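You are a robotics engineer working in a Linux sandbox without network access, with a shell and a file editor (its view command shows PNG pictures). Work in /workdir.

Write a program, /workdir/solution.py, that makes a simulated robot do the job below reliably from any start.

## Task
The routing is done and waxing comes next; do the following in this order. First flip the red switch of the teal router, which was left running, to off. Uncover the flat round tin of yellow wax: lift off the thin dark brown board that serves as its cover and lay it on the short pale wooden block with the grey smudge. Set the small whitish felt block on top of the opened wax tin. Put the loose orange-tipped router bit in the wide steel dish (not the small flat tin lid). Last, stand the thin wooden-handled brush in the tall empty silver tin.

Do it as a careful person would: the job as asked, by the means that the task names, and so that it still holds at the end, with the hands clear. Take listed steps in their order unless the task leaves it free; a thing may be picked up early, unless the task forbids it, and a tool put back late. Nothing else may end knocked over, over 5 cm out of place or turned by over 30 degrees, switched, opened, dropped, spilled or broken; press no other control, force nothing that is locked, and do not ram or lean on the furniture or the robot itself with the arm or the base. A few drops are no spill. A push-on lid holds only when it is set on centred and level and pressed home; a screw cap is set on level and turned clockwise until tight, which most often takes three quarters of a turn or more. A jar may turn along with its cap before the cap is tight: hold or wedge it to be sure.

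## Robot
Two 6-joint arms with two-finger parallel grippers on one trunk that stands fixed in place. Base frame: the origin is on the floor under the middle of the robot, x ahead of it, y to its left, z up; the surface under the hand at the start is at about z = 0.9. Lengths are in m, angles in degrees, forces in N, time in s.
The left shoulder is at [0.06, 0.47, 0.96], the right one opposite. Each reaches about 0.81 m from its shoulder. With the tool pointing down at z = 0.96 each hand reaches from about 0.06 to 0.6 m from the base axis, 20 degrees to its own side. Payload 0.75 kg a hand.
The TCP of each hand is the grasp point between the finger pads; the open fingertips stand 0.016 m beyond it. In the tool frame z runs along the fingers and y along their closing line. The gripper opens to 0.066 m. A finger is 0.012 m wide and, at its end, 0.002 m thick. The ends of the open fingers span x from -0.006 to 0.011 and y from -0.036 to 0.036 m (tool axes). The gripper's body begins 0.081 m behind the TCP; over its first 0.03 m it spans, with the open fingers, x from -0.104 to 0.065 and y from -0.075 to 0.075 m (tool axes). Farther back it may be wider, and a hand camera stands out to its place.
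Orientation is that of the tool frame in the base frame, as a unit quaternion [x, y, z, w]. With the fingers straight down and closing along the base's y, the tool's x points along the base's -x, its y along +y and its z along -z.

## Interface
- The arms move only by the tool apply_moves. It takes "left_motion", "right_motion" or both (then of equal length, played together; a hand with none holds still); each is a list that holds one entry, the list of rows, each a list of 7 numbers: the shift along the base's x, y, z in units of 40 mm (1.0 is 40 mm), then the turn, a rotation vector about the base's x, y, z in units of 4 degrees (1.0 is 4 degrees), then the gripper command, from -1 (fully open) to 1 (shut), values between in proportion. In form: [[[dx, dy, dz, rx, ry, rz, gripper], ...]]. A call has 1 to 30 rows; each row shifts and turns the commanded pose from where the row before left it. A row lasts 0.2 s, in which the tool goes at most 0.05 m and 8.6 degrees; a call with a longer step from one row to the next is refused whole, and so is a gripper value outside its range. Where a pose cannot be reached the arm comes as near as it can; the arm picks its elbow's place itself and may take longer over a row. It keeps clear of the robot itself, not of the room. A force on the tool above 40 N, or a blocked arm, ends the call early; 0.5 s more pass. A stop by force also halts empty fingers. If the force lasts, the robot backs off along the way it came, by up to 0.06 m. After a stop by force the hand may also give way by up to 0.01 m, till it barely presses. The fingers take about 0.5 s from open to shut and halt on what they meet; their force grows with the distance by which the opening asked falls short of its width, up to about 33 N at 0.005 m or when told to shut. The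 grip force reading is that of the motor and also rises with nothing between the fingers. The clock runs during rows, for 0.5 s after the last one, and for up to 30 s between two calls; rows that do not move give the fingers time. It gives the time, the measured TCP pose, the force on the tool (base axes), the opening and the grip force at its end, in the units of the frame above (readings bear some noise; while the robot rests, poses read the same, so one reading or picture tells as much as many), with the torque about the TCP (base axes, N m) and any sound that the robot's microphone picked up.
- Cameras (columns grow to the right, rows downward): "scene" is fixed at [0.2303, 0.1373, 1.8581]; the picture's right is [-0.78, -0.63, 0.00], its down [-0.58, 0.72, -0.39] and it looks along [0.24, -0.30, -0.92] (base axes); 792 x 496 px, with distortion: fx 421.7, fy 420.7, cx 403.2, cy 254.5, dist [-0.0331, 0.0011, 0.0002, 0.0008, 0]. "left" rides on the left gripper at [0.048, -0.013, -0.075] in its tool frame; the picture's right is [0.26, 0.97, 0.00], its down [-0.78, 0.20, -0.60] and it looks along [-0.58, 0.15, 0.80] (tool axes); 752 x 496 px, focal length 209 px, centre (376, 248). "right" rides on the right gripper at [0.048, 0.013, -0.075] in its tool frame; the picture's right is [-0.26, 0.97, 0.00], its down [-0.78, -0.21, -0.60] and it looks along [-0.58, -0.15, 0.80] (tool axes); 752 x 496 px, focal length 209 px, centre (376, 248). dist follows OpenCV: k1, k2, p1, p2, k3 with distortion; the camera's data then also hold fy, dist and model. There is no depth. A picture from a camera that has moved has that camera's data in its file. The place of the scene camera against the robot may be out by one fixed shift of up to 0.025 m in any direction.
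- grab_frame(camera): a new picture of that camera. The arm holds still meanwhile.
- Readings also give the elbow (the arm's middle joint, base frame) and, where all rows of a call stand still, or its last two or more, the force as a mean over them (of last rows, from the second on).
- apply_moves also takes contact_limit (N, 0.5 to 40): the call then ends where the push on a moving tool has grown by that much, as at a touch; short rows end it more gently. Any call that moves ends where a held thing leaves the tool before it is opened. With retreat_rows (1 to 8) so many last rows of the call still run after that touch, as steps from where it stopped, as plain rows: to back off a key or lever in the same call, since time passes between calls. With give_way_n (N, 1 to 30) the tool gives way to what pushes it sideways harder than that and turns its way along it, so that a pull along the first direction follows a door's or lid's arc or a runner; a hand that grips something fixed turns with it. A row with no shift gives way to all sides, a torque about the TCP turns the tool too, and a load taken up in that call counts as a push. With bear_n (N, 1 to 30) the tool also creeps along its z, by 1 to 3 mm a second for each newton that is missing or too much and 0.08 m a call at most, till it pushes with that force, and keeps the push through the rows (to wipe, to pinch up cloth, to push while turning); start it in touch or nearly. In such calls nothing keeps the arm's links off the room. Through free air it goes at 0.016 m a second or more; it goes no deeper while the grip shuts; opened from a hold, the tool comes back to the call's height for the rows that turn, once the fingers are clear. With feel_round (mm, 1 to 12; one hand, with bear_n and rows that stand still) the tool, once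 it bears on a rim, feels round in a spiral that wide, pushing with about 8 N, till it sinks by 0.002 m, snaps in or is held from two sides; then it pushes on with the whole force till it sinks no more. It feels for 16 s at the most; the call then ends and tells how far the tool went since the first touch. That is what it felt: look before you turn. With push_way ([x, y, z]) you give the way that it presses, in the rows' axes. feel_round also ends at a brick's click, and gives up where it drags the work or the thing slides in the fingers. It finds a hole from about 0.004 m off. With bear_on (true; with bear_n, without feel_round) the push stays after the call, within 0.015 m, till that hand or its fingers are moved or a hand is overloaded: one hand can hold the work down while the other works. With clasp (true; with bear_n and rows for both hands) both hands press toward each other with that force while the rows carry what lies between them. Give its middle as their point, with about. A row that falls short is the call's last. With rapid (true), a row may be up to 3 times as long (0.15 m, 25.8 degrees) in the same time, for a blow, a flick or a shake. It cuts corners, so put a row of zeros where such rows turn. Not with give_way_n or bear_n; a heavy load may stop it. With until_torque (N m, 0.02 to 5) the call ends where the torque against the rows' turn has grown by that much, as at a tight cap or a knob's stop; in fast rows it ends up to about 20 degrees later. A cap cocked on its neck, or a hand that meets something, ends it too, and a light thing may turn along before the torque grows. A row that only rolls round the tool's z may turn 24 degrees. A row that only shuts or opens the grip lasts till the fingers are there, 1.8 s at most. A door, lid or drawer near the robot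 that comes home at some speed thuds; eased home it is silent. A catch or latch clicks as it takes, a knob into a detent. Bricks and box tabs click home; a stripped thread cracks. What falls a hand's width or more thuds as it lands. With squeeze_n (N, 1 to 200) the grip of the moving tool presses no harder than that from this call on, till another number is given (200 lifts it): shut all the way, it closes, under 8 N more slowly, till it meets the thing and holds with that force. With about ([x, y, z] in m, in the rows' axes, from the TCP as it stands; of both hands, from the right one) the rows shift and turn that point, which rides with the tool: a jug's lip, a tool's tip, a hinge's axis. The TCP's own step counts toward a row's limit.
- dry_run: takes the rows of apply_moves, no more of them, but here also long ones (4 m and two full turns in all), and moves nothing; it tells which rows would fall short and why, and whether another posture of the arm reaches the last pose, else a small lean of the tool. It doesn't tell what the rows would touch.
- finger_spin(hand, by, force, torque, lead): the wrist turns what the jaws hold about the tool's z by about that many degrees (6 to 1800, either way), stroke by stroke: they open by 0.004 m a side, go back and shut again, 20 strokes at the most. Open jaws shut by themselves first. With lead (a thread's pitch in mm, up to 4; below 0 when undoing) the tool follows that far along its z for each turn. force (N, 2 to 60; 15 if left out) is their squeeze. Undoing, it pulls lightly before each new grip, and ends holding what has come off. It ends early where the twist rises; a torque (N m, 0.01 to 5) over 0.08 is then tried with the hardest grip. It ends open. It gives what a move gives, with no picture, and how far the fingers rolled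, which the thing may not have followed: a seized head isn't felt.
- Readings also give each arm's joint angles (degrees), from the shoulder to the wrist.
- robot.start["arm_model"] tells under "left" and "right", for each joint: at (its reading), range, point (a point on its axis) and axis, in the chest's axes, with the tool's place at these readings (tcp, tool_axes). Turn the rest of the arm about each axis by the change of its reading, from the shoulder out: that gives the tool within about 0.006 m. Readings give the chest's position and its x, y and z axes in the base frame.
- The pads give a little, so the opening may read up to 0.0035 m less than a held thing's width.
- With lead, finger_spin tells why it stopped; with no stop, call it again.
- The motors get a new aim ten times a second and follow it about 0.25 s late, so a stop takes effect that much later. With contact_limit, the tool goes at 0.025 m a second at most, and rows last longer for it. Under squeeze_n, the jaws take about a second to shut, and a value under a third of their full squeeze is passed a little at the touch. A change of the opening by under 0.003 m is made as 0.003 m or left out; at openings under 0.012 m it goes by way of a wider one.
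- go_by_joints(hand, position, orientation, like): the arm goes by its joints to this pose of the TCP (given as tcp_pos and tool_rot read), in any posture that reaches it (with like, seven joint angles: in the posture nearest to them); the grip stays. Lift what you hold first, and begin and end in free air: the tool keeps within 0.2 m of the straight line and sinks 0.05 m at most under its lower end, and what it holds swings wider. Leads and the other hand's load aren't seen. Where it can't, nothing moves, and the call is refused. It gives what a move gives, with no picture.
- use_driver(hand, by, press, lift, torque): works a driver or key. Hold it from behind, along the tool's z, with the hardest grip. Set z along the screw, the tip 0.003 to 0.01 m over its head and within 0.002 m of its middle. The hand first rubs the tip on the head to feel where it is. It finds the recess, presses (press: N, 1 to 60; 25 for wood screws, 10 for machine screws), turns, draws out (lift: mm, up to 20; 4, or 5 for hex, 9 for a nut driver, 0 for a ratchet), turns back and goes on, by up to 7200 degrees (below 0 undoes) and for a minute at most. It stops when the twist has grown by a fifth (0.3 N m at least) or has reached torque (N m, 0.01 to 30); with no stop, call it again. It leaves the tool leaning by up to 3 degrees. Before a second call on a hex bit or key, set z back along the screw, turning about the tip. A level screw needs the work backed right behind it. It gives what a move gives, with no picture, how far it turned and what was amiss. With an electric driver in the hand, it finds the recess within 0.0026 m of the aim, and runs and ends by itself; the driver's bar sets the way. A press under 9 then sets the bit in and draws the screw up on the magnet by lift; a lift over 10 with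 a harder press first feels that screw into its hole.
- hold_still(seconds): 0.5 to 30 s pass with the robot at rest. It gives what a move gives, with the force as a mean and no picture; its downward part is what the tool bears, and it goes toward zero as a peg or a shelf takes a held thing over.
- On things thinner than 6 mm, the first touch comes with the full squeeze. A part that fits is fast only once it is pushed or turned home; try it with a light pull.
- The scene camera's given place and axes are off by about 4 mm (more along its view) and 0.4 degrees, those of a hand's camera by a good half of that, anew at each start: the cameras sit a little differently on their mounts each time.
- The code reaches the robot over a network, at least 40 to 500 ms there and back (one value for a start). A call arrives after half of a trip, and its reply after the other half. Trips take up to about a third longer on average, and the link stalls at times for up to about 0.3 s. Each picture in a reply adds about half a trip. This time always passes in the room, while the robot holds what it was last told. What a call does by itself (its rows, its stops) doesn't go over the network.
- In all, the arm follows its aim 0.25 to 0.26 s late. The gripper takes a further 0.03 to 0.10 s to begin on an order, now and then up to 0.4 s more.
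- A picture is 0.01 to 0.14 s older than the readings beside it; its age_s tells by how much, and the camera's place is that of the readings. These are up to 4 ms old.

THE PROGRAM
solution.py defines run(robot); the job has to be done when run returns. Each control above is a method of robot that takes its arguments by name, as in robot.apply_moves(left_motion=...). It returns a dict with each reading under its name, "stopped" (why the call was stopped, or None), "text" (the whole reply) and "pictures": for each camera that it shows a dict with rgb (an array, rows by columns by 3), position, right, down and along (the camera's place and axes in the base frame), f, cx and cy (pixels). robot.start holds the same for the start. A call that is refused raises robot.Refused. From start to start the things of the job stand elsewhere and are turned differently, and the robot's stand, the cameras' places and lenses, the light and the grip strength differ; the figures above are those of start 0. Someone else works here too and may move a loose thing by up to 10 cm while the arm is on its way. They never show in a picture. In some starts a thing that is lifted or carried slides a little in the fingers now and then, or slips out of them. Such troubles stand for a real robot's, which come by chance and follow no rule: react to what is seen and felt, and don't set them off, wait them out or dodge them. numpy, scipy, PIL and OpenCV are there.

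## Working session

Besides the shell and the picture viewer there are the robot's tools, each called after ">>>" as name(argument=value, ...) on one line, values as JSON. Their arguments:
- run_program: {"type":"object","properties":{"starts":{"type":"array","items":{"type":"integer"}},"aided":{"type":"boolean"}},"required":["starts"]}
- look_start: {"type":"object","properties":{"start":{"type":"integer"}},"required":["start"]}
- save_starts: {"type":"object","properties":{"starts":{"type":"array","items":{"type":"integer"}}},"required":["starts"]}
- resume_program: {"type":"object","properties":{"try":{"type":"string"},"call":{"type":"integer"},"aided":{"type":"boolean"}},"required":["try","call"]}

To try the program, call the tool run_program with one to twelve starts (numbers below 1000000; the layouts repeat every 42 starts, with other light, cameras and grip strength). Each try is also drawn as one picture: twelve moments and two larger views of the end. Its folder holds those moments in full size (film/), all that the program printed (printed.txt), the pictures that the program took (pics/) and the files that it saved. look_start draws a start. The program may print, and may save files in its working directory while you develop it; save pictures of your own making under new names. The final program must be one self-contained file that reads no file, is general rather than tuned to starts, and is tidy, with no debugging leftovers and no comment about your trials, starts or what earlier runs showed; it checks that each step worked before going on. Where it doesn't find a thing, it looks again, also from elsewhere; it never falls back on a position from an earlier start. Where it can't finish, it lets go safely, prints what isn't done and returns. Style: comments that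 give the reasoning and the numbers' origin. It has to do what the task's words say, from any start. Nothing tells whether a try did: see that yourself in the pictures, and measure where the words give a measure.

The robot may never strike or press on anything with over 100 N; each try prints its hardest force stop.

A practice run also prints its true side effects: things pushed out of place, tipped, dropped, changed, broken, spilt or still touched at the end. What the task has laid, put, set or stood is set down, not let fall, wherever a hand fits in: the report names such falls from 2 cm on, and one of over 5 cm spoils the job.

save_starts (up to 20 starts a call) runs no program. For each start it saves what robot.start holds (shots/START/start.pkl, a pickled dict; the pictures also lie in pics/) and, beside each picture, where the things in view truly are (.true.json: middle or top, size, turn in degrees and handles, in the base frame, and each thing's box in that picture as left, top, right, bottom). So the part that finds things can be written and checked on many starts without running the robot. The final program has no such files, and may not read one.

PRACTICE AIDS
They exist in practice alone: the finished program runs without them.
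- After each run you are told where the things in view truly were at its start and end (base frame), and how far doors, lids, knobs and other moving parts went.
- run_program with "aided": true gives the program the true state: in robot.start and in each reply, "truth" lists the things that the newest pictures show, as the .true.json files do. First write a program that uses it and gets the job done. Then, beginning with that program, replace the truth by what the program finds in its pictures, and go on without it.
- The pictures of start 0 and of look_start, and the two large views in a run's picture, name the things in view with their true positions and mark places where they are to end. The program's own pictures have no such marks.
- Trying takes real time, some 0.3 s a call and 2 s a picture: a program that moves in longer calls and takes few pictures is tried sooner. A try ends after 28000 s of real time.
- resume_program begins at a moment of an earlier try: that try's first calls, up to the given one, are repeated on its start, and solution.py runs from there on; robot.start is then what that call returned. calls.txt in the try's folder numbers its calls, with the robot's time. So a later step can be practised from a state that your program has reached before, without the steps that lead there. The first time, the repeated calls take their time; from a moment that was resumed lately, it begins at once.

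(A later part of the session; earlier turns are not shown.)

```bash
cd /workdir; cat src/c_seeing.py src/d_belief.py
```

```text
# ---------------------------------------------------------------- pictures

# Colours against the bench as (log brightness, log red/green, log green/blue), with their spreads:
# measured on the things under many lights. Dividing by the bench removes exposure and colour cast.
HUES = {
    'bench': ((-0.15, 0.0, 0.0), (0.25, 0.03, 0.04)),       # its shadows included
    'walnut': ((-0.6, 0.19, 0.12), (0.3, 0.07, 0.07)),
    'maple': ((0.0, 0.03, 0.04), (0.22, 0.04, 0.045)),
    'felt': ((-0.1, 0.0, 0.035), (0.28, 0.035, 0.045)),
    'beech': ((-0.35, 0.15, 0.29), (0.5, 0.06, 0.11)),
    'bristle': ((-0.55, 0.09, 0.2), (0.45, 0.07, 0.12)),
    'orange': ((-0.6, 0.33, 0.37), (0.65, 0.14, 0.18)),
    'wax': ((-0.35, 0.13, 0.38), (0.35, 0.07, 0.16)),
    'steel': ((0.0, -0.02, -0.01), (0.9, 0.045, 0.045)),
    'tin': ((-0.7, -0.02, -0.01), (0.85, 0.06, 0.06)),
    'black': ((-1.3, -0.04, -0.04), (0.5, 0.1, 0.1)),
    'red': ((-0.9, 0.75, 0.1), (0.7, 0.3, 0.2)),
}
COLOURS = {**{name: [name] for name in HUES}, 'used felt': ['felt', 'wax']}
WORK_AREA = np.array([[0.2, -0.52], [0.84, 0.54]])      # x, y: the bench as far as a hand reaches


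def sample(image, pixels):
    """The image at (column, row) places given as a 2-D array of them; pixel centres lie at halves."""
    return cv2.remap(image, (pixels - 0.5).astype(np.float32), None, cv2.INTER_LINEAR,
                     borderMode=cv2.BORDER_REPLICATE)


def edge_field(tones, blur, faint):
    """Edge strength (0 to 1, half at the slope 'faint') as a vector at twice the edge's angle.

    Doubling the angle makes light-to-dark and dark-to-light count alike, and lets an edge that runs
    across the expected one count against it.
    """
    smooth = cv2.GaussianBlur(tones, (0, 0), blur)
    dx, dy = (np.atleast_3d(cv2.Sobel(smooth, -1, *order, scale=1 / 8)) for order in ((1, 0), (0, 1)))
    xx, yy, xy = (dot(a, b) for a, b in ((dx, dx), (dy, dy), (dx, dy)))
    return np.dstack([xx - yy, 2 * xy]) / (xx + yy + np.float32(faint) ** 2)[..., None]


def doubled(normals):
    x, y = normals[..., 0], normals[..., 1]
    return np.stack([x * x - y * y, 2 * x * y], -1)


def likeness(colours, name):
    hues = np.float32([HUES[hue] for hue in COLOURS[name]])
    return np.max([np.exp(-0.5 * length((colours - mean) / spread) ** 2) for mean, spread in hues], 0)


def in_work_area(points):
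    return ((points[..., :2] > WORK_AREA[0]) & (points[..., :2] < WORK_AREA[1])).all(-1)


class View:
    """One picture, with its camera's name and pose and the (owner, solid, pose) of all that may hide things."""

    def __init__(self, picture, camera, pose, blockers, usual_bench=None):
        self.camera, self.pose, self.blockers = camera, pose, blockers
        self.focal = np.array([picture['f'], picture.get('fy', picture['f'])])
        self.centre = np.array([picture['cx'], picture['cy']])
        self.lens = picture.get('dist', [0.0] * 5)
        rgb = cv2.GaussianBlur(np.asarray(picture['rgb'], np.float32), (0, 0), 0.7)
        self.size = np.array(rgb.shape[1::-1])
        columns, rows = combinations(np.arange(4, self.size[0], 10), np.arange(4, self.size[1], 10))
        rays = rotate(pose, np.c_[(np.c_[columns, rows] - self.centre) / self.focal, np.ones(len(rows))])
        spots = pose[:3, 3] + rays * ((BENCH - pose[2, 3]) / np.minimum(rays[:, 2], -1e-6))[:, None]
        bare = in_work_area(spots) & self.shows(spots)
        bench = rgb[rows, columns][bare if bare.sum() > 30 else slice(None)]
        # The bench is the commonest light colour; the darker samples are floor, shadow and things.
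        bench = np.median(bench[bench.sum(1) >= 0.7 * np.percentile(bench.sum(1), 85)], 0)
        # Where under a tenth of the picture is bench, this camera's last picture is the better guide.
        self.bench = bench = bench if bare.mean() > 0.1 or usual_bench is None else usual_bench
        opponent = np.float32([[1 / 3, 1 / 3, 1 / 3], [1, -1, 0], [0, 1, -1]])
        self.colours = cv2.transform(np.log((rgb + 6) / (bench + 6)), opponent)
        # For edges the dark end is flattened, where there is only grain, and hue counts double.
        self.tones = cv2.transform(np.log(rgb / (bench + 1) + 0.3), opponent * np.float32([[1], [2], [2]]))
        self.edges = edge_field(self.tones, 0.6, 0.014)

    def pixels(self, points):
        seen = place(inv(self.pose), points)
        x, y = np.moveaxis(np.clip(seen[..., :2] / np.maximum(seen[..., 2:], 1e-3), -2.5, 2.5), -1, 0)
        k1, k2, p1, p2, k3 = self.lens
        r2 = x * x + y * y
        radial = 1 + r2 * (k1 + r2 * (k2 + r2 * k3))
        return np.stack([x * radial + 2 * p1 * x * y + p2 * (r2 + 2 * x * x),
                         y * radial + 2 * p2 * x * y + p1 * (r2 + 2 * y * y)], -1) * self.focal + self.centre

    def shows(self, points, without=None):
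        """Which points are inside the picture and not hidden."""
        pixels, eye = self.pixels(points), self.pose[:3, 3]
        shown = ((pixels > 3) & (pixels < self.size - 3)).all(1) & ((points - eye) @ self.pose[:3, 2] > 0.02)
        for owner, solid, pose in self.blockers:
            if owner != without and shown.any():
                back = inv(pose)
                shown[shown] = ~solid.hides(place(back, eye[None])[0], place(back, points[shown]))
        return shown

    def suits(self, pose):
        """Whether a thing here is seen from above (20 degrees) and large enough (3 mm a pixel) to be judged."""
        ray = self.pose[:3, 3] - pose[:3, 3]
        return length(ray) < 0.15 or ray[2] > 0.34 * length(ray) and length(ray) < 0.0032 * self.focal[0]

    def outline(self, name, solids, pose):
        """Points and tangents, in the thing's axes, of its edges that show here, and their share of all."""
        eye = place(inv(pose), self.pose[None, :3, 3])[0]
        found = []
        for solid in solids:
            faces_seen = (dot(eye - solid.edges[:, :1], solid.edges[:, 2:]) > 0).sum(1)
            sharp = dot(solid.edges[:, 2], solid.edges[:, 3]) < 0.7
            shows = {'silhouette': faces_seen == 1, 'all': (faces_seen == 1) | (faces_seen == 2) & sharp,
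                     'rims': sharp, None: slice(0)}
            found.append(solid.edges[shows[solid.outline], :2])
        edges = np.vstack(found)
        for solid in solids:
            edges = edges[~solid.hides(eye, edges[:, 0])]
        shown = self.shows(place(pose, edges[:, 0]), without=name)
        return edges[shown, 0], edges[shown, 1], shown.sum() / max(1, len(shown))

    def trace(self, pose, points, tangents):
        """Where edge points lie in the picture, and the unit normals of their edges there."""
        pixels = self.pixels(place(pose, points))
        along = unit(self.pixels(place(pose, points + 1e-4 * tangents)) - pixels)
        return pixels, along[..., ::-1] * [-1, 1]

    def nearest_edges(self, pixels, normals, reach):
        """How far along each normal the best edge within reach lies, and how distinct it is."""
        steps = np.arange(-reach - 1.5, reach + 1.6, 0.5)
        line = pixels[:, None] + normals[:, None] * steps[:, None]
        along = np.c_[normals[:, 1], -normals[:, 0]][:, None]
        profile = sum(sample(self.tones, line + k * along) for k in (-1.5, 0, 1.5)) / 3
        slope, steps = length(profile[:, 4:] - profile[:, :-4]) / 2, steps[2:-2]
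        before, peak, after = slope[:, :-2], slope[:, 1:-1], slope[:, 2:]
        distinct = peak ** 2 / (peak ** 2 + 0.014 ** 2) * ((peak >= before) & (peak > after))
        best = np.argmax(distinct * peak ** 0.25 * np.exp(-0.5 * (steps[1:-1] / reach) ** 2), 1)
        before, peak, after, distinct = (a[np.arange(len(best)), best] for a in (before, peak, after, distinct))
        vertex = np.clip((before - after) / (before - 2 * peak + after - 1e-9), -1, 1) / 4
        return steps[1:-1][best] + vertex, distinct

    def match(self, name, solids, pose):
        """How well a thing at this pose explains the picture (0 to 1), and what share of it shows."""
        points, tangents, share = self.outline(name, solids, pose)
        if len(points) < 8:
            return 0.0, 0.0
        pixels, normals = self.trace(pose, points, tangents)
        leeway = np.hypot(0.6, 0.0006 * self.focal[0] / length(place(pose, points) - self.pose[:3, 3]))
        across = sample(self.edges, pixels[:, None] + (normals * leeway[:, None])[:, None] * np.linspace(-1, 1, 5)[:, None])
        edges = np.maximum(dot(across, doubled(normals)[:, None]).max(1), 0).mean()
        fits = []
        for solid in solids:
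            if solid.colour:
                points, normals = place(pose, solid.spots[0]), rotate(pose, solid.spots[1])
                lit = dot(unit(self.pose[:3, 3] - points), normals) > 0.25
                lit &= (normals[:, 2] > 0.6) | (solid.outline != 'all')
                points = points[lit][self.shows(points[lit], without=name)]
                if len(points):
                    fits.append(likeness(sample(self.colours, self.pixels(points)[None])[0], solid.colour))
        colour = np.concatenate(fits).mean() if fits else 0.5
        return edges * np.sqrt(colour), share

    def share_of(self, colour, points, without=None):
        """What share of these points, as far as they show, has this colour; None if hardly any show."""
        points = points[self.shows(points, without)]
        if len(points) > 5:
            return (likeness(sample(self.colours, self.pixels(points)[None])[0], colour) > 0.05).mean()

    def sift(self, solids, poses, count=4):
        """The few of many poses at which a thing's edges and colours fit best, heedless of what hides it."""
        eyes = place(inv(poses), self.pose[None, :3, 3])
        edges = np.vstack([solid.edges for solid in solids if solid.outline])
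        edges = edges[::len(edges) // 150 + 1]
        on_rim = (dot(eyes[:, :, None] - edges[:, :1], edges[:, 2:]) > 0).sum(-1) == 1
        pixels, normals = self.trace(poses, edges[:, 0], edges[:, 1])
        found = dot(sample(cv2.GaussianBlur(self.edges, (0, 0), 1.5), pixels), doubled(normals))
        score = (found * on_rim).sum(1) / on_rim.sum(1)
        for solid in solids:
            if solid.colour:
                pixels = self.pixels(place(poses, solid.spots[0][::10]))
                score += 0.3 * likeness(sample(self.colours, pixels), solid.colour).mean(1) / len(solids)
        return poses[np.argsort(-score)[:count]]

    def plan_view(self, height, corner, shape, cell, without):
        """The picture redrawn on a level grid: its points, where they are in the picture, and which show."""
        x, y = np.meshgrid(corner[0] + cell * np.arange(shape[0]), corner[1] + cell * np.arange(shape[1]))
        points = np.dstack([x, y, np.full_like(x, height)])
        coarse = points[::3, ::3]
        shown = self.shows(coarse.reshape(-1, 3), without).reshape(coarse.shape[:2])
        shown = cv2.erode(shown.astype(np.float32), np.ones((2, 2))).repeat(3, 0).repeat(3, 1)
        return points, self.pixels(points), shown[:x.shape[0], :x.shape[1]]

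    def candidates(self, name, solids, rest, span, around, count=4):
        """The likeliest poses of a thing that lies as in rest, turned and shifted anywhere in an area.

        At the height of its top the picture, redrawn as a plan, shows that face undistorted, so its
        colour and rim can be found by correlation.
        """
        cell, halo = 0.002, 4
        solids = [solid for solid in solids if solid.colour][:1 if name == 'router' else None]
        corners = [place(rest, solid.corners) for solid in solids]
        levels = corners[0][:, 2]
        height = {'bit': levels.mean(), 'dish': levels.min()}.get(name, levels.max())
        if self.pose[2, 3] < height + 0.03:
            return []
        if solids[0].hollow:
            corners = [corners[0][np.abs(levels - height) < 0.001]]
        half = int(max(length(c[:, :2]).max() for c in corners) / cell) + halo + 2
        low, high = around[0] - half * cell, around[1] + half * cell
        points, pixels, shown = self.plan_view(height, low, np.ceil((high - low) / cell).astype(int), cell, name)
        if shown.sum() < 20:
            return []
        field = edge_field(sample(self.tones, pixels), 0.9, 0.01) * shown[..., None]
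        colours = sample(self.colours, pixels)
        # What is hidden counts as half a match, so that a thing that partly shows can still win.
        tints = [(likeness(colours, solid.colour) - 0.4) * shown for solid in solids]
        best, best_yaw = np.full(shown.shape, -9.0), np.zeros(shown.shape)
        for yaw in np.arange(-span, span + 1, 180 / max(12, half)) * DEG:
            masks = [np.zeros((2 * half + 1,) * 2, np.uint8) for _ in solids]
            for mask, c in zip(masks, corners):
                rim = cv2.convexHull(np.int32(np.round((place(turn('z', yaw), c)[:, :2] / cell + half) * 64)))
                cv2.fillConvexPoly(mask, rim, 255, cv2.LINE_AA, 6)
            masks = [mask.astype(np.float32) / 255 for mask in masks]
            whole = np.minimum(sum(masks), 1)
            rim = edge_field(whole, 0.7, 0.15)
            rim /= length(rim).sum()
            ring = cv2.dilate(whole, np.ones((2 * halo + 1,) * 2)) - cv2.dilate(whole, np.ones((3, 3)))
            score = sum(cv2.filter2D(field[..., k], -1, rim[..., k]) for k in (0, 1))
            for solid, tint, mask in zip(solids, tints, masks):
                stands_out = likeness(np.zeros(3), solid.colour) < 0.05
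                kernel = mask / whole.sum() - (0.5 * stands_out * mask.sum() / whole.sum()) * ring / ring.sum()
                score += cv2.filter2D(tint, -1, kernel) * (1.0 if stands_out else 0.5)
            best_yaw[score > best] = yaw
            best = np.maximum(best, score)
        best[((points[..., :2] < around[0]) | (points[..., :2] > around[1])).any(-1)] = -9
        peaks = np.argwhere((best == cv2.dilate(best, np.ones((11, 11)))) & (best > 0.15))
        peaks = sorted(map(tuple, peaks), key=lambda at: -best[at])[:count]
        return [shift(*points[at][:2]) @ turn('z', best_yaw[at]) @ rest for at in peaks]


# ---------------------------------------------------------------- what the robot believes

def resting(name, on=BENCH, lean=np.eye(4)):
    """The pose, over the origin, of a thing that rests in this attitude on a surface this high."""
    return shift(z=on - rotate(lean, SKINS[name])[:, 2].min()) @ lean


WAX_TOP, BLOCK_TOP, DISH_FLOOR, TIN_FLOOR = BENCH + np.array([0.03, 0.02, 0.012, 0.003])
BIT_LYING = turn('y', 90 * DEG)
# How each thing may rest: (pose, how many degrees it may be turned either way, what it lies on).
# The router is only looked for with its switch towards the robot, where a hand can work it.
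RESTS = {
    'router': [(resting('router'), 60, None)],
    'board': [(resting('board', WAX_TOP), 90, 'wax tin'), (resting('board', BLOCK_TOP), 90, 'block'),
              (resting('board'), 90, None)],
    'wax tin': [(resting('wax tin'), 0, None)],
    'block': [(resting('block'), 90, None)],
< truncated lines 256-330 >
...s side) a tool in the base frame."""
        change = self.no_change if change is None else change
        own = change[self.slots[item]]
        if item in SIDES:
            return shift(*(self.errors[item] + own)[6:]) @ tool_at(item, self.true_joints(item) + own[:6])
        pose = bend(self.poses[item], own)
        return self.where(self.holder[item], change) @ pose if item in self.holder else pose

    def things(self):
        return [name for name in SHAPES if name in self.poses]

    def knows(self, name):
        return name in self.poses and name not in self.missing

    def load(self, side):
        return next((name for name in SHAPES if self.holder.get(name) == side), None)

    def doubt(self, item, spread):
        self.covariance[self.slots[item], self.slots[item]] += np.diag(np.square(spread))

    def forget(self, item, spread):
        self.covariance[self.slots[item]] = self.covariance[:, self.slots[item]] = 0
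        self.doubt(item, spread)

    def put(self, name, pose, spread, holder=None):
        """Start afresh with a thing at this pose, free or in a hand."""
        self.holder.pop(name, None)
        self.missing.discard(name)
        self.poses[name] = inv(self.where(holder)) @ pose if holder else pose
        if holder:
            self.holder[name] = holder
        self.forget(name, spread)

    def changed(self, change):
        """A copy of this belief with its state changed by so much."""
        other = copy.copy(self)
        other.errors = {side: errors + change[self.slots[side]] for side, errors in self.errors.items()}
        other.poses = {item: bend(pose, change[self.slots[item]]) for item, pose in self.poses.items()}
        other.holder, other.missing, other.covariance = dict(self.holder), set(self.missing), self.covariance.copy()
        return other

    def blockers(self, camera):
        bodies = [(name, solid, self.where(name)) for name in self.things() if self.knows(name)
                  for solid in self.shapes[name]]
        for side in SIDES:
            tool = self.where(side)
            bodies += [(side, FINGERS[s], tool @ shift(y=s * self.opening[side] / 2)) for s in FINGERS]
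            bodies += [(side, solid, tool) for solid in PALM + [CAMERA_BODY] * (camera != side + ' camera')]
            bodies += [(side, solid, pose) for solid, pose in zip(LINKS, links(side, self.true_joints(side)))]
        return bodies

    def aim(self, view):
        """Bring the view's camera pose and blockers in line with this belief."""
        view.pose, view.blockers = self.where(view.camera), self.blockers(view.camera)

    def map_bench(self, view):
        """Note where the scene camera shows bare bench, and where things that have no model."""
        self.aim(view)
        _, pixels, shown = view.plan_view(BENCH, MAP_CORNER, MAP_SHAPE, MAP_CELL, None)
        bare = likeness(sample(view.colours, pixels), 'bench') > 0.03
        self.bare = ndimage.binary_closing(bare & (shown > 0), iterations=2)
        # Specks under 25 mm are grain, dog holes and the known things' fringes. What reaches the
        # map's near side is the floor and the robot, which lie lower than the bench.
        parts, _ = ndimage.label(ndimage.binary_opening(~bare & (shown > 0), np.ones((5, 5))))
        clutter = (parts > 0) & ~np.isin(parts, parts[:, :10])
        if clutter.any():
            self.clutter = ndimage.distance_transform_edt(~clutter) * MAP_CELL

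    def mapped(self, grid, points):
        cells = np.clip(np.round((points[..., :2] - MAP_CORNER) / MAP_CELL).astype(int), 0, np.array(MAP_SHAPE) - 1)
        return grid[cells[..., 1], cells[..., 0]]

    def clutter_distance(self, points):
        return np.maximum(self.mapped(self.clutter, points), points[..., 2] - CLUTTER_TOP)

    def slopes(self, item):
        """How the item's pose (six numbers) follows each number of the state."""
        slopes, pose = np.zeros((6, len(self.no_change))), self.where(item)
        for owner in filter(None, (item, self.holder.get(item))):
            for i in range(self.slots[owner].start, self.slots[owner].stop):
                slopes[:, i] = step_between(pose, self.where(item, np.eye(len(self.no_change))[i] * 1e-5)) / 1e-5
        return slopes

    def predict(self, view, outlines, slopes, change):
        """The outlines' pixels and normals, the pixels' slopes by the state, and each point's weight."""
        view.pose = self.where(view.camera, change)
        parts = []
        for item, (points, tangents) in outlines.items():
            pose = self.where(item, change)
            pixels, normals = view.trace(pose, points, tangents)
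            points = place(pose, points)
            by_point = np.stack([view.pixels(points + step) - pixels for step in np.eye(3) * 1e-5], -1) / 1e-5
            by_item, by_camera = (np.concatenate([by_point, np.cross((points - origin[:3, 3])[:, None], by_point)], -1)
                                  for origin in (pose, view.pose))
            # An edge is good to 0.4 px and its model to 0.4 mm. Points on one thing share such errors,
            # so they never count for more than 20 independent ones.
            error = np.hypot(0.4, 0.0004 * view.focal[0] / length(points - view.pose[:3, 3]))
            parts.append((pixels, normals, by_item @ slopes[item] - by_camera @ slopes[view.camera],
                          min(1, 20 / len(points)) / error ** 2))
        return [np.concatenate(part) for part in zip(*parts)]

    def roughly(self, view, outlines, slopes, change):
        """Where edges may lie many pixels off, draw states at random and home in on the best ones."""
        pixels, normals, by_state, weights = self.predict(view, outlines, slopes, change)
        some = slice(None, None, len(pixels) // 300 + 1)
        pixels, normals, by_state, weights = pixels[some], normals[some], by_state[some], weights[some]
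        values, vectors = np.linalg.eigh(self.covariance)
        root = vectors * np.sqrt(np.maximum(values, 0))
        _, sizes, ways = np.linalg.svd(np.einsum('ij,ijk->ik', normals, by_state) @ root, full_matrices=False)
        sizes = sizes / np.sqrt(len(pixels))
        if sizes[0] < 1:
            return change
        root = root @ ways[sizes > 0.5].T        # only the ways of erring that show as half a pixel or more
        moves = (by_state @ root).astype(np.float32)
        mean, spread = np.zeros(root.shape[1]), np.eye(root.shape[1]) * 1.3
        for blur in (2.5, 2.0, 1.5, 1.0):
            field = cv2.GaussianBlur(view.edges, (0, 0), blur)
            draws = mean + self.random.standard_normal((2500, len(mean))) @ spread
            found = sample(field, pixels + np.einsum('ijk,lk->lij', moves, draws.astype(np.float32), optimize=True))
            score = dot(found, doubled(normals)) @ weights / weights.sum() - 0.002 * dot(draws, draws)
            best = draws[np.argsort(-score)[:25]]
            mean = best[0]
            spread = np.linalg.cholesky((best - mean).T @ (best - mean) / 50 + 0.003 * np.eye(len(mean))).T
        return change + root @ mean

    def fit(self, view, outlines, change=None, search=True):
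        """The change of the state that lays the outlines on the picture's edges, and the new covariance."""
        outlines = {item: outline for item, outline in outlines.items() if len(outline[0]) >= 8}
        change, covariance = self.no_change if change is None else change, self.covariance
        if not outlines:
            return change, covariance
        slopes = {item: self.slopes(item) for item in [view.camera, *outlines]}
        if search:
            change = self.roughly(view, outlines, slopes, change)
        for reach in (4, 3, 2, 2, 1.5):
            pixels, normals, by_state, weights = self.predict(view, outlines, slopes, change)
            off, distinct = view.nearest_edges(pixels, normals, reach)
            by_state = np.einsum('ij,ijk->ik', normals, by_state)
            wanted, left = off + by_state @ change, off * 0.5
            for _ in range(3):      # edges that the rest disagree with lose their say
                say = weights * distinct / (1 + (left / (0.4 * reach)) ** 2)
                after = np.linalg.solve(np.eye(len(change)) + covariance @ (by_state.T * say) @ by_state, covariance)
                change = after @ (by_state.T @ (say * wanted))
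                left = wanted - by_state @ change
        return change, (after + after.T) / 2

    def commit(self, view, change, covariance):
        other = self.changed(change)
        self.errors, self.poses, self.covariance = other.errors, other.poses, covariance
        self.aim(view)

    def outlines(self, view, names):
        self.aim(view)
        return {name: view.outline(name, self.shapes[name], self.where(name))[:2] for name in names}

    def plausible(self, view, name, pose, support):
        """A thing lies on its support, or with bench round it, and not inside another thing."""
        if support and self.knows(support) and length((self.where(support) - pose)[:2, 3]) > 0.075:
            return False
        skin = place(pose, SKINS[name])
        around = skin[:, :2] + 0.02 * unit(skin[:, :2] - pose[:2, 3]) + 0.02 * np.sign(skin[:, :2] - pose[:2, 3])
        bare = view.share_of('bench', np.c_[around, np.full(len(around), BENCH)])
        if not support and bare is not None and bare < 0.4:
            return False
        others = [other for other in self.things() if other != name and self.knows(other) and other not in self.holder]
        return all(solid.distance(place(inv(self.where(other)), skin)).min() > -0.007
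                   for other in others for solid in self.shapes[other])

    def best_of(self, view, name, poses, spread):
        """Fit a thing alone from each of these poses; the best match and its pose."""
        best, trial = (0.0, None), self.changed(self.no_change)
        trial.covariance[:] = 0
        for pose in poses:
            trial.put(name, pose, spread, self.holder.get(name))
            pose = trial.where(name, trial.fit(view, {name: view.outline(name, self.shapes[name], pose)[:2]}, search=False)[0])
            match, share = view.match(name, self.shapes[name], pose)
            # A glimpse proves less than a full view: a few edges match anywhere by chance.
            best = max(best, (match * min(1, 0.4 + share) * (share > 0.25), pose), key=lambda pair: pair[0])
        return best

    def brush_stands(self, view):
        """Whether the tall tin's mouth shows wood: a tenth of it or more does with the brush in it, else none."""
        if 'brush' in self.holder or 'brush' not in self.handled or not self.knows('tall tin'):
            return False
        angle, radius = combinations(np.arange(0, 360, 10) * DEG, 0.03 * np.sqrt(np.arange(0.05, 1, 0.1)))
        mouth = place(self.where('tall tin'), shift(radius * np.cos(angle), radius * np.sin(angle), 0.044)[:, :3, 3])
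        return view.shows(mouth, 'brush').mean() > 0.5 and (view.share_of('beech', mouth, 'brush') or 0) > 0.06

    def search(self, view, name, everywhere):
        """The best match of a thing, and its pose: in the hand, near where it was, or all over the bench."""
        self.aim(view)
        if name in self.holder:
            tool = self.where(self.holder[name])
            steps = self.random.standard_normal((3000, 6)) * HELD_SPREAD * [3, 1, 3, 1, 3, 1]
            return self.best_of(view, name, view.sift(self.shapes[name], tool @ bend(self.poses[name], steps)), HELD_SPREAD)
        if name == 'wax tin' and name not in self.poses:    # told from the dish of yellow glue by its cover
            if not self.knows('board'):
                return 0.0, None
            area = self.where('board')[:2, 3] + [[-0.04], [0.04]]
        elif everywhere or name not in self.poses:
            area = WORK_AREA
        else:       # the other worker moves things by up to 0.1 m
            area = self.where(name)[:2, 3] + [[-0.14], [0.14]]
        poses = [pose for rest, span, support in RESTS[name][:None if name in self.handled else 1]
                 for pose in view.candidates(name, self.shapes[name], rest, span, area)
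                 if view.suits(pose) and self.plausible(view, name, pose, support)]
        return self.best_of(view, name, poses, RESTING_SPREAD)

    def observe(self, camera, picture, wanted=(), everywhere=False):
        """Learn from a picture, and search it for the wanted things. Returns the view and what it shows."""
        if camera in SIDES:
            side, camera = camera, camera + ' camera'
            self.joints[side] = joints_for(side, camera_pose(picture) @ inv(self.mount[side]))
            self.doubt(side, np.multiply(ARM_DRIFT, min(1, 0.2 + length(self.joints[side] - self.last_look[side]))))
            self.last_look[side] = self.joints[side]
        view = View(picture, camera, self.where(camera), self.blockers(camera), self.bench_colour.get(camera))
        self.bench_colour[camera] = view.bench
        if camera != 'scene' and self.opening[side] > 0.06:
            self.commit(view, *self.fit(view, {side: finger_edges(self.opening[side])}))
        for name in self.things():
            self.doubt(name, HELD_SPREAD if name in self.holder else NUDGED_SPREAD if name in wanted[:1] else RESTING_DRIFT)
        known = [name for name in self.things() if self.knows(name) and view.suits(self.where(name))]
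        change = self.fit(view, self.outlines(view, known))[0].copy()
        guess, seen = self.changed(change), []
        for name in SHAPES:
            guess.aim(view)
            holder = self.holder.get(name)
            match, share = view.match(name, self.shapes[name], guess.where(name)) if name in known else (0, 0)
            in_doubt = name in wanted and (everywhere or not self.knows(name) or share > 0.35 and match < SURE)
            rival, pose = guess.search(view, name, everywhere) if in_doubt else (0, None)
            if rival >= max(FOUND, match + 0.12):
                guess.put(name, pose, HELD_SPREAD, holder)
                # Its place on the bench is now known only through this picture, so it starts out wide open.
                self.put(name, pose, np.multiply(HELD_SPREAD, 3) if holder else ANEW_SPREAD, holder)
                self.poses[name], change[self.slots[name]] = guess.poses[name], 0
                seen.append(name)
            elif match >= STILL_THERE and share > 0.15:
                seen.append(name)
            elif in_doubt and share > 0.35 and not holder:
                self.missing.add(name)
        self.commit(view, *self.fit(view, guess.outlines(view, seen), change, search=False))
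        if self.brush_stands(view):     # it leans any way, and from above too little of it shows for a fit
            self.put('brush', shift(*self.where('tall tin')[:2, 3]) @ resting('brush', TIN_FLOOR, turn('y', -90 * DEG)),
                     LOOSE_SPREAD)
            seen.append('brush')
        return view, seen
```

```bash
cd /workdir; sed -n 1,100p src/d_belief.py
```

```text
# ---------------------------------------------------------------- what the robot believes

def resting(name, on=BENCH, lean=np.eye(4)):
    """The pose, over the origin, of a thing that rests in this attitude on a surface this high."""
    return shift(z=on - rotate(lean, SKINS[name])[:, 2].min()) @ lean


WAX_TOP, BLOCK_TOP, DISH_FLOOR, TIN_FLOOR = BENCH + np.array([0.03, 0.02, 0.012, 0.003])
BIT_LYING = turn('y', 90 * DEG)
# How each thing may rest: (pose, how many degrees it may be turned either way, what it lies on).
# The router is only looked for with its switch towards the robot, where a hand can work it.
RESTS = {
    'router': [(resting('router'), 60, None)],
    'board': [(resting('board', WAX_TOP), 90, 'wax tin'), (resting('board', BLOCK_TOP), 90, 'block'),
              (resting('board'), 90, None)],
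    'wax tin': [(resting('wax tin'), 0, None)],
    'block': [(resting('block'), 90, None)],
    'dish': [(resting('dish'), 0, None)],
    'tall tin': [(resting('tall tin'), 0, None)],
    'bit': [(resting('bit'), 0, None), (resting('bit', lean=BIT_LYING), 180, None),
            (resting('bit', DISH_FLOOR, BIT_LYING), 180, 'dish')],
    'brush': [(resting('brush'), 180, None)],
    'felt': [(resting('felt'), 90, None), (resting('felt', WAX_TOP), 90, 'wax tin')],
}
# The least match (View.match) for a thing where it is expected, for a new find, and for not searching further.
STILL_THERE, FOUND, SURE = 0.3, 0.42, 0.62

# Spreads (x, y, z, then turns about them). The cameras' and joints' come from the robot's
# description and from fits of calibration pictures: the wrist's readings are the worst.
SCENE_SPREAD = [0.014] * 3 + [0.5 * DEG] * 3
MOUNT_SPREAD = [0.0015, 0.0015, 0.003] + [0.3 * DEG] * 3
ARM_SPREAD = [0.7 * DEG] * 3 + [2.5 * DEG] * 3 + [0.003] * 3        # six joints, then the whole arm's shift
ARM_DRIFT = [0.1 * DEG] * 3 + [0.35 * DEG] * 3 + [0.0007] * 3       # their change with a new posture
RESTING_SPREAD = [0.004, 0.004, 0.0004, 0.2 * DEG, 0.2 * DEG, 6 * DEG]
RESTING_DRIFT = [0.0004, 0.0004, 0, 0, 0, 0.2 * DEG]
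ANEW_SPREAD = [0.04, 0.04, 0.0004, 0.2 * DEG, 0.2 * DEG, 6 * DEG]
LOOSE_SPREAD = [0.003, 0.003, 0.002, 3 * DEG, 3 * DEG, 4 * DEG]       # just let go
NUDGED_SPREAD = [0.003, 0.003, 0.0003, 0, 0, 3 * DEG]
# In the tool's axes: the pads fix a thing along their closing line, but it may slide and swing between them.
HELD_SPREAD = [0.003, 0.0007, 0.003, 1.5 * DEG, 5 * DEG, 1.5 * DEG]
MAP_CORNER, MAP_CELL, MAP_SHAPE = np.array([0.15, -0.7]), 0.005, (170, 280)
CLUTTER_TOP = BENCH + 0.05          # the other tools on the bench lie lower than this


def camera_pose(picture):
    axes = Rotation.from_matrix(np.array([picture['right'], picture['down'], picture['along']]).T)
    return pose_of(picture['position'], axes.as_matrix())


def read_tool(reply, side):
    return pose_of(reply[side + '_tcp_pos'], Rotation.from_quat(reply[side + '_tool_rot']).as_matrix())


class Belief:
    """Poses of cameras and things and the errors of the arms' readings, with their joint covariance."""

    def __init__(self, start):
        self.random = np.random.default_rng(0)
        self.slots, size = {}, 0
        for item in ['scene', 'left camera', 'right camera', *SIDES, *SHAPES]:
            self.slots[item] = slice(size, size + (9 if item in SIDES else 6))
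            size = self.slots[item].stop
        self.covariance, self.no_change = np.zeros((size, size)), np.zeros(size)
        self.poses = {'scene': camera_pose(start['pictures']['scene'])}     # in the holder's axes, if held
        self.holder = {}
        self.shapes = {name: list(solids) for name, solids in SHAPES.items()}
        self.missing = set()            # things that were not where they were last seen
        self.handled = set()            # things that may no longer lie as they were left for the robot
        self.errors = {side: np.zeros(9) for side in SIDES}
        self.clutter = np.ones(MAP_SHAPE[::-1])     # from each cell of the bench to the nearest unknown thing
        self.bare = np.zeros(MAP_SHAPE[::-1], bool)
        self.joints, self.opening, self.mount, self.bench_colour = {}, {}, {}, {}
        self.read(start)
        self.last_look = dict(self.joints)
        self.forget('scene', SCENE_SPREAD)
        for side in SIDES:
            self.mount[side] = inv(read_tool(start, side)) @ camera_pose(start['pictures'][side])
            self.poses[side + ' camera'], self.holder[side + ' camera'] = self.mount[side], side
            self.forget(side + ' camera', MOUNT_SPREAD)
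            self.forget(side, ARM_SPREAD)

    def read(self, reply):
        """Take in the arms' readings; the tool's pose is given finer than the joints' angles."""
        for side in SIDES:
            self.joints[side] = joints_for(side, read_tool(reply, side))
            self.opening[side] = reply[side + '_opening']

    def true_joints(self, side):
        return self.joints[side] + self.errors[side][:6]

    def where(self, item, change=None):
        """The pose of a thing, a camera or (by its side) a tool in the base frame."""
        change = self.no_change if change is None else change
        own = change[self.slots[item]]
        if item in SIDES:
            return shift(*(self.errors[item] + own)[6:]) @ tool_at(item, self.true_joints(item) + own[:6])
        pose = bend(self.poses[item], own)
        return self.where(self.holder[item], change) @ pose if item in self.holder else pose

    def things(self):
```

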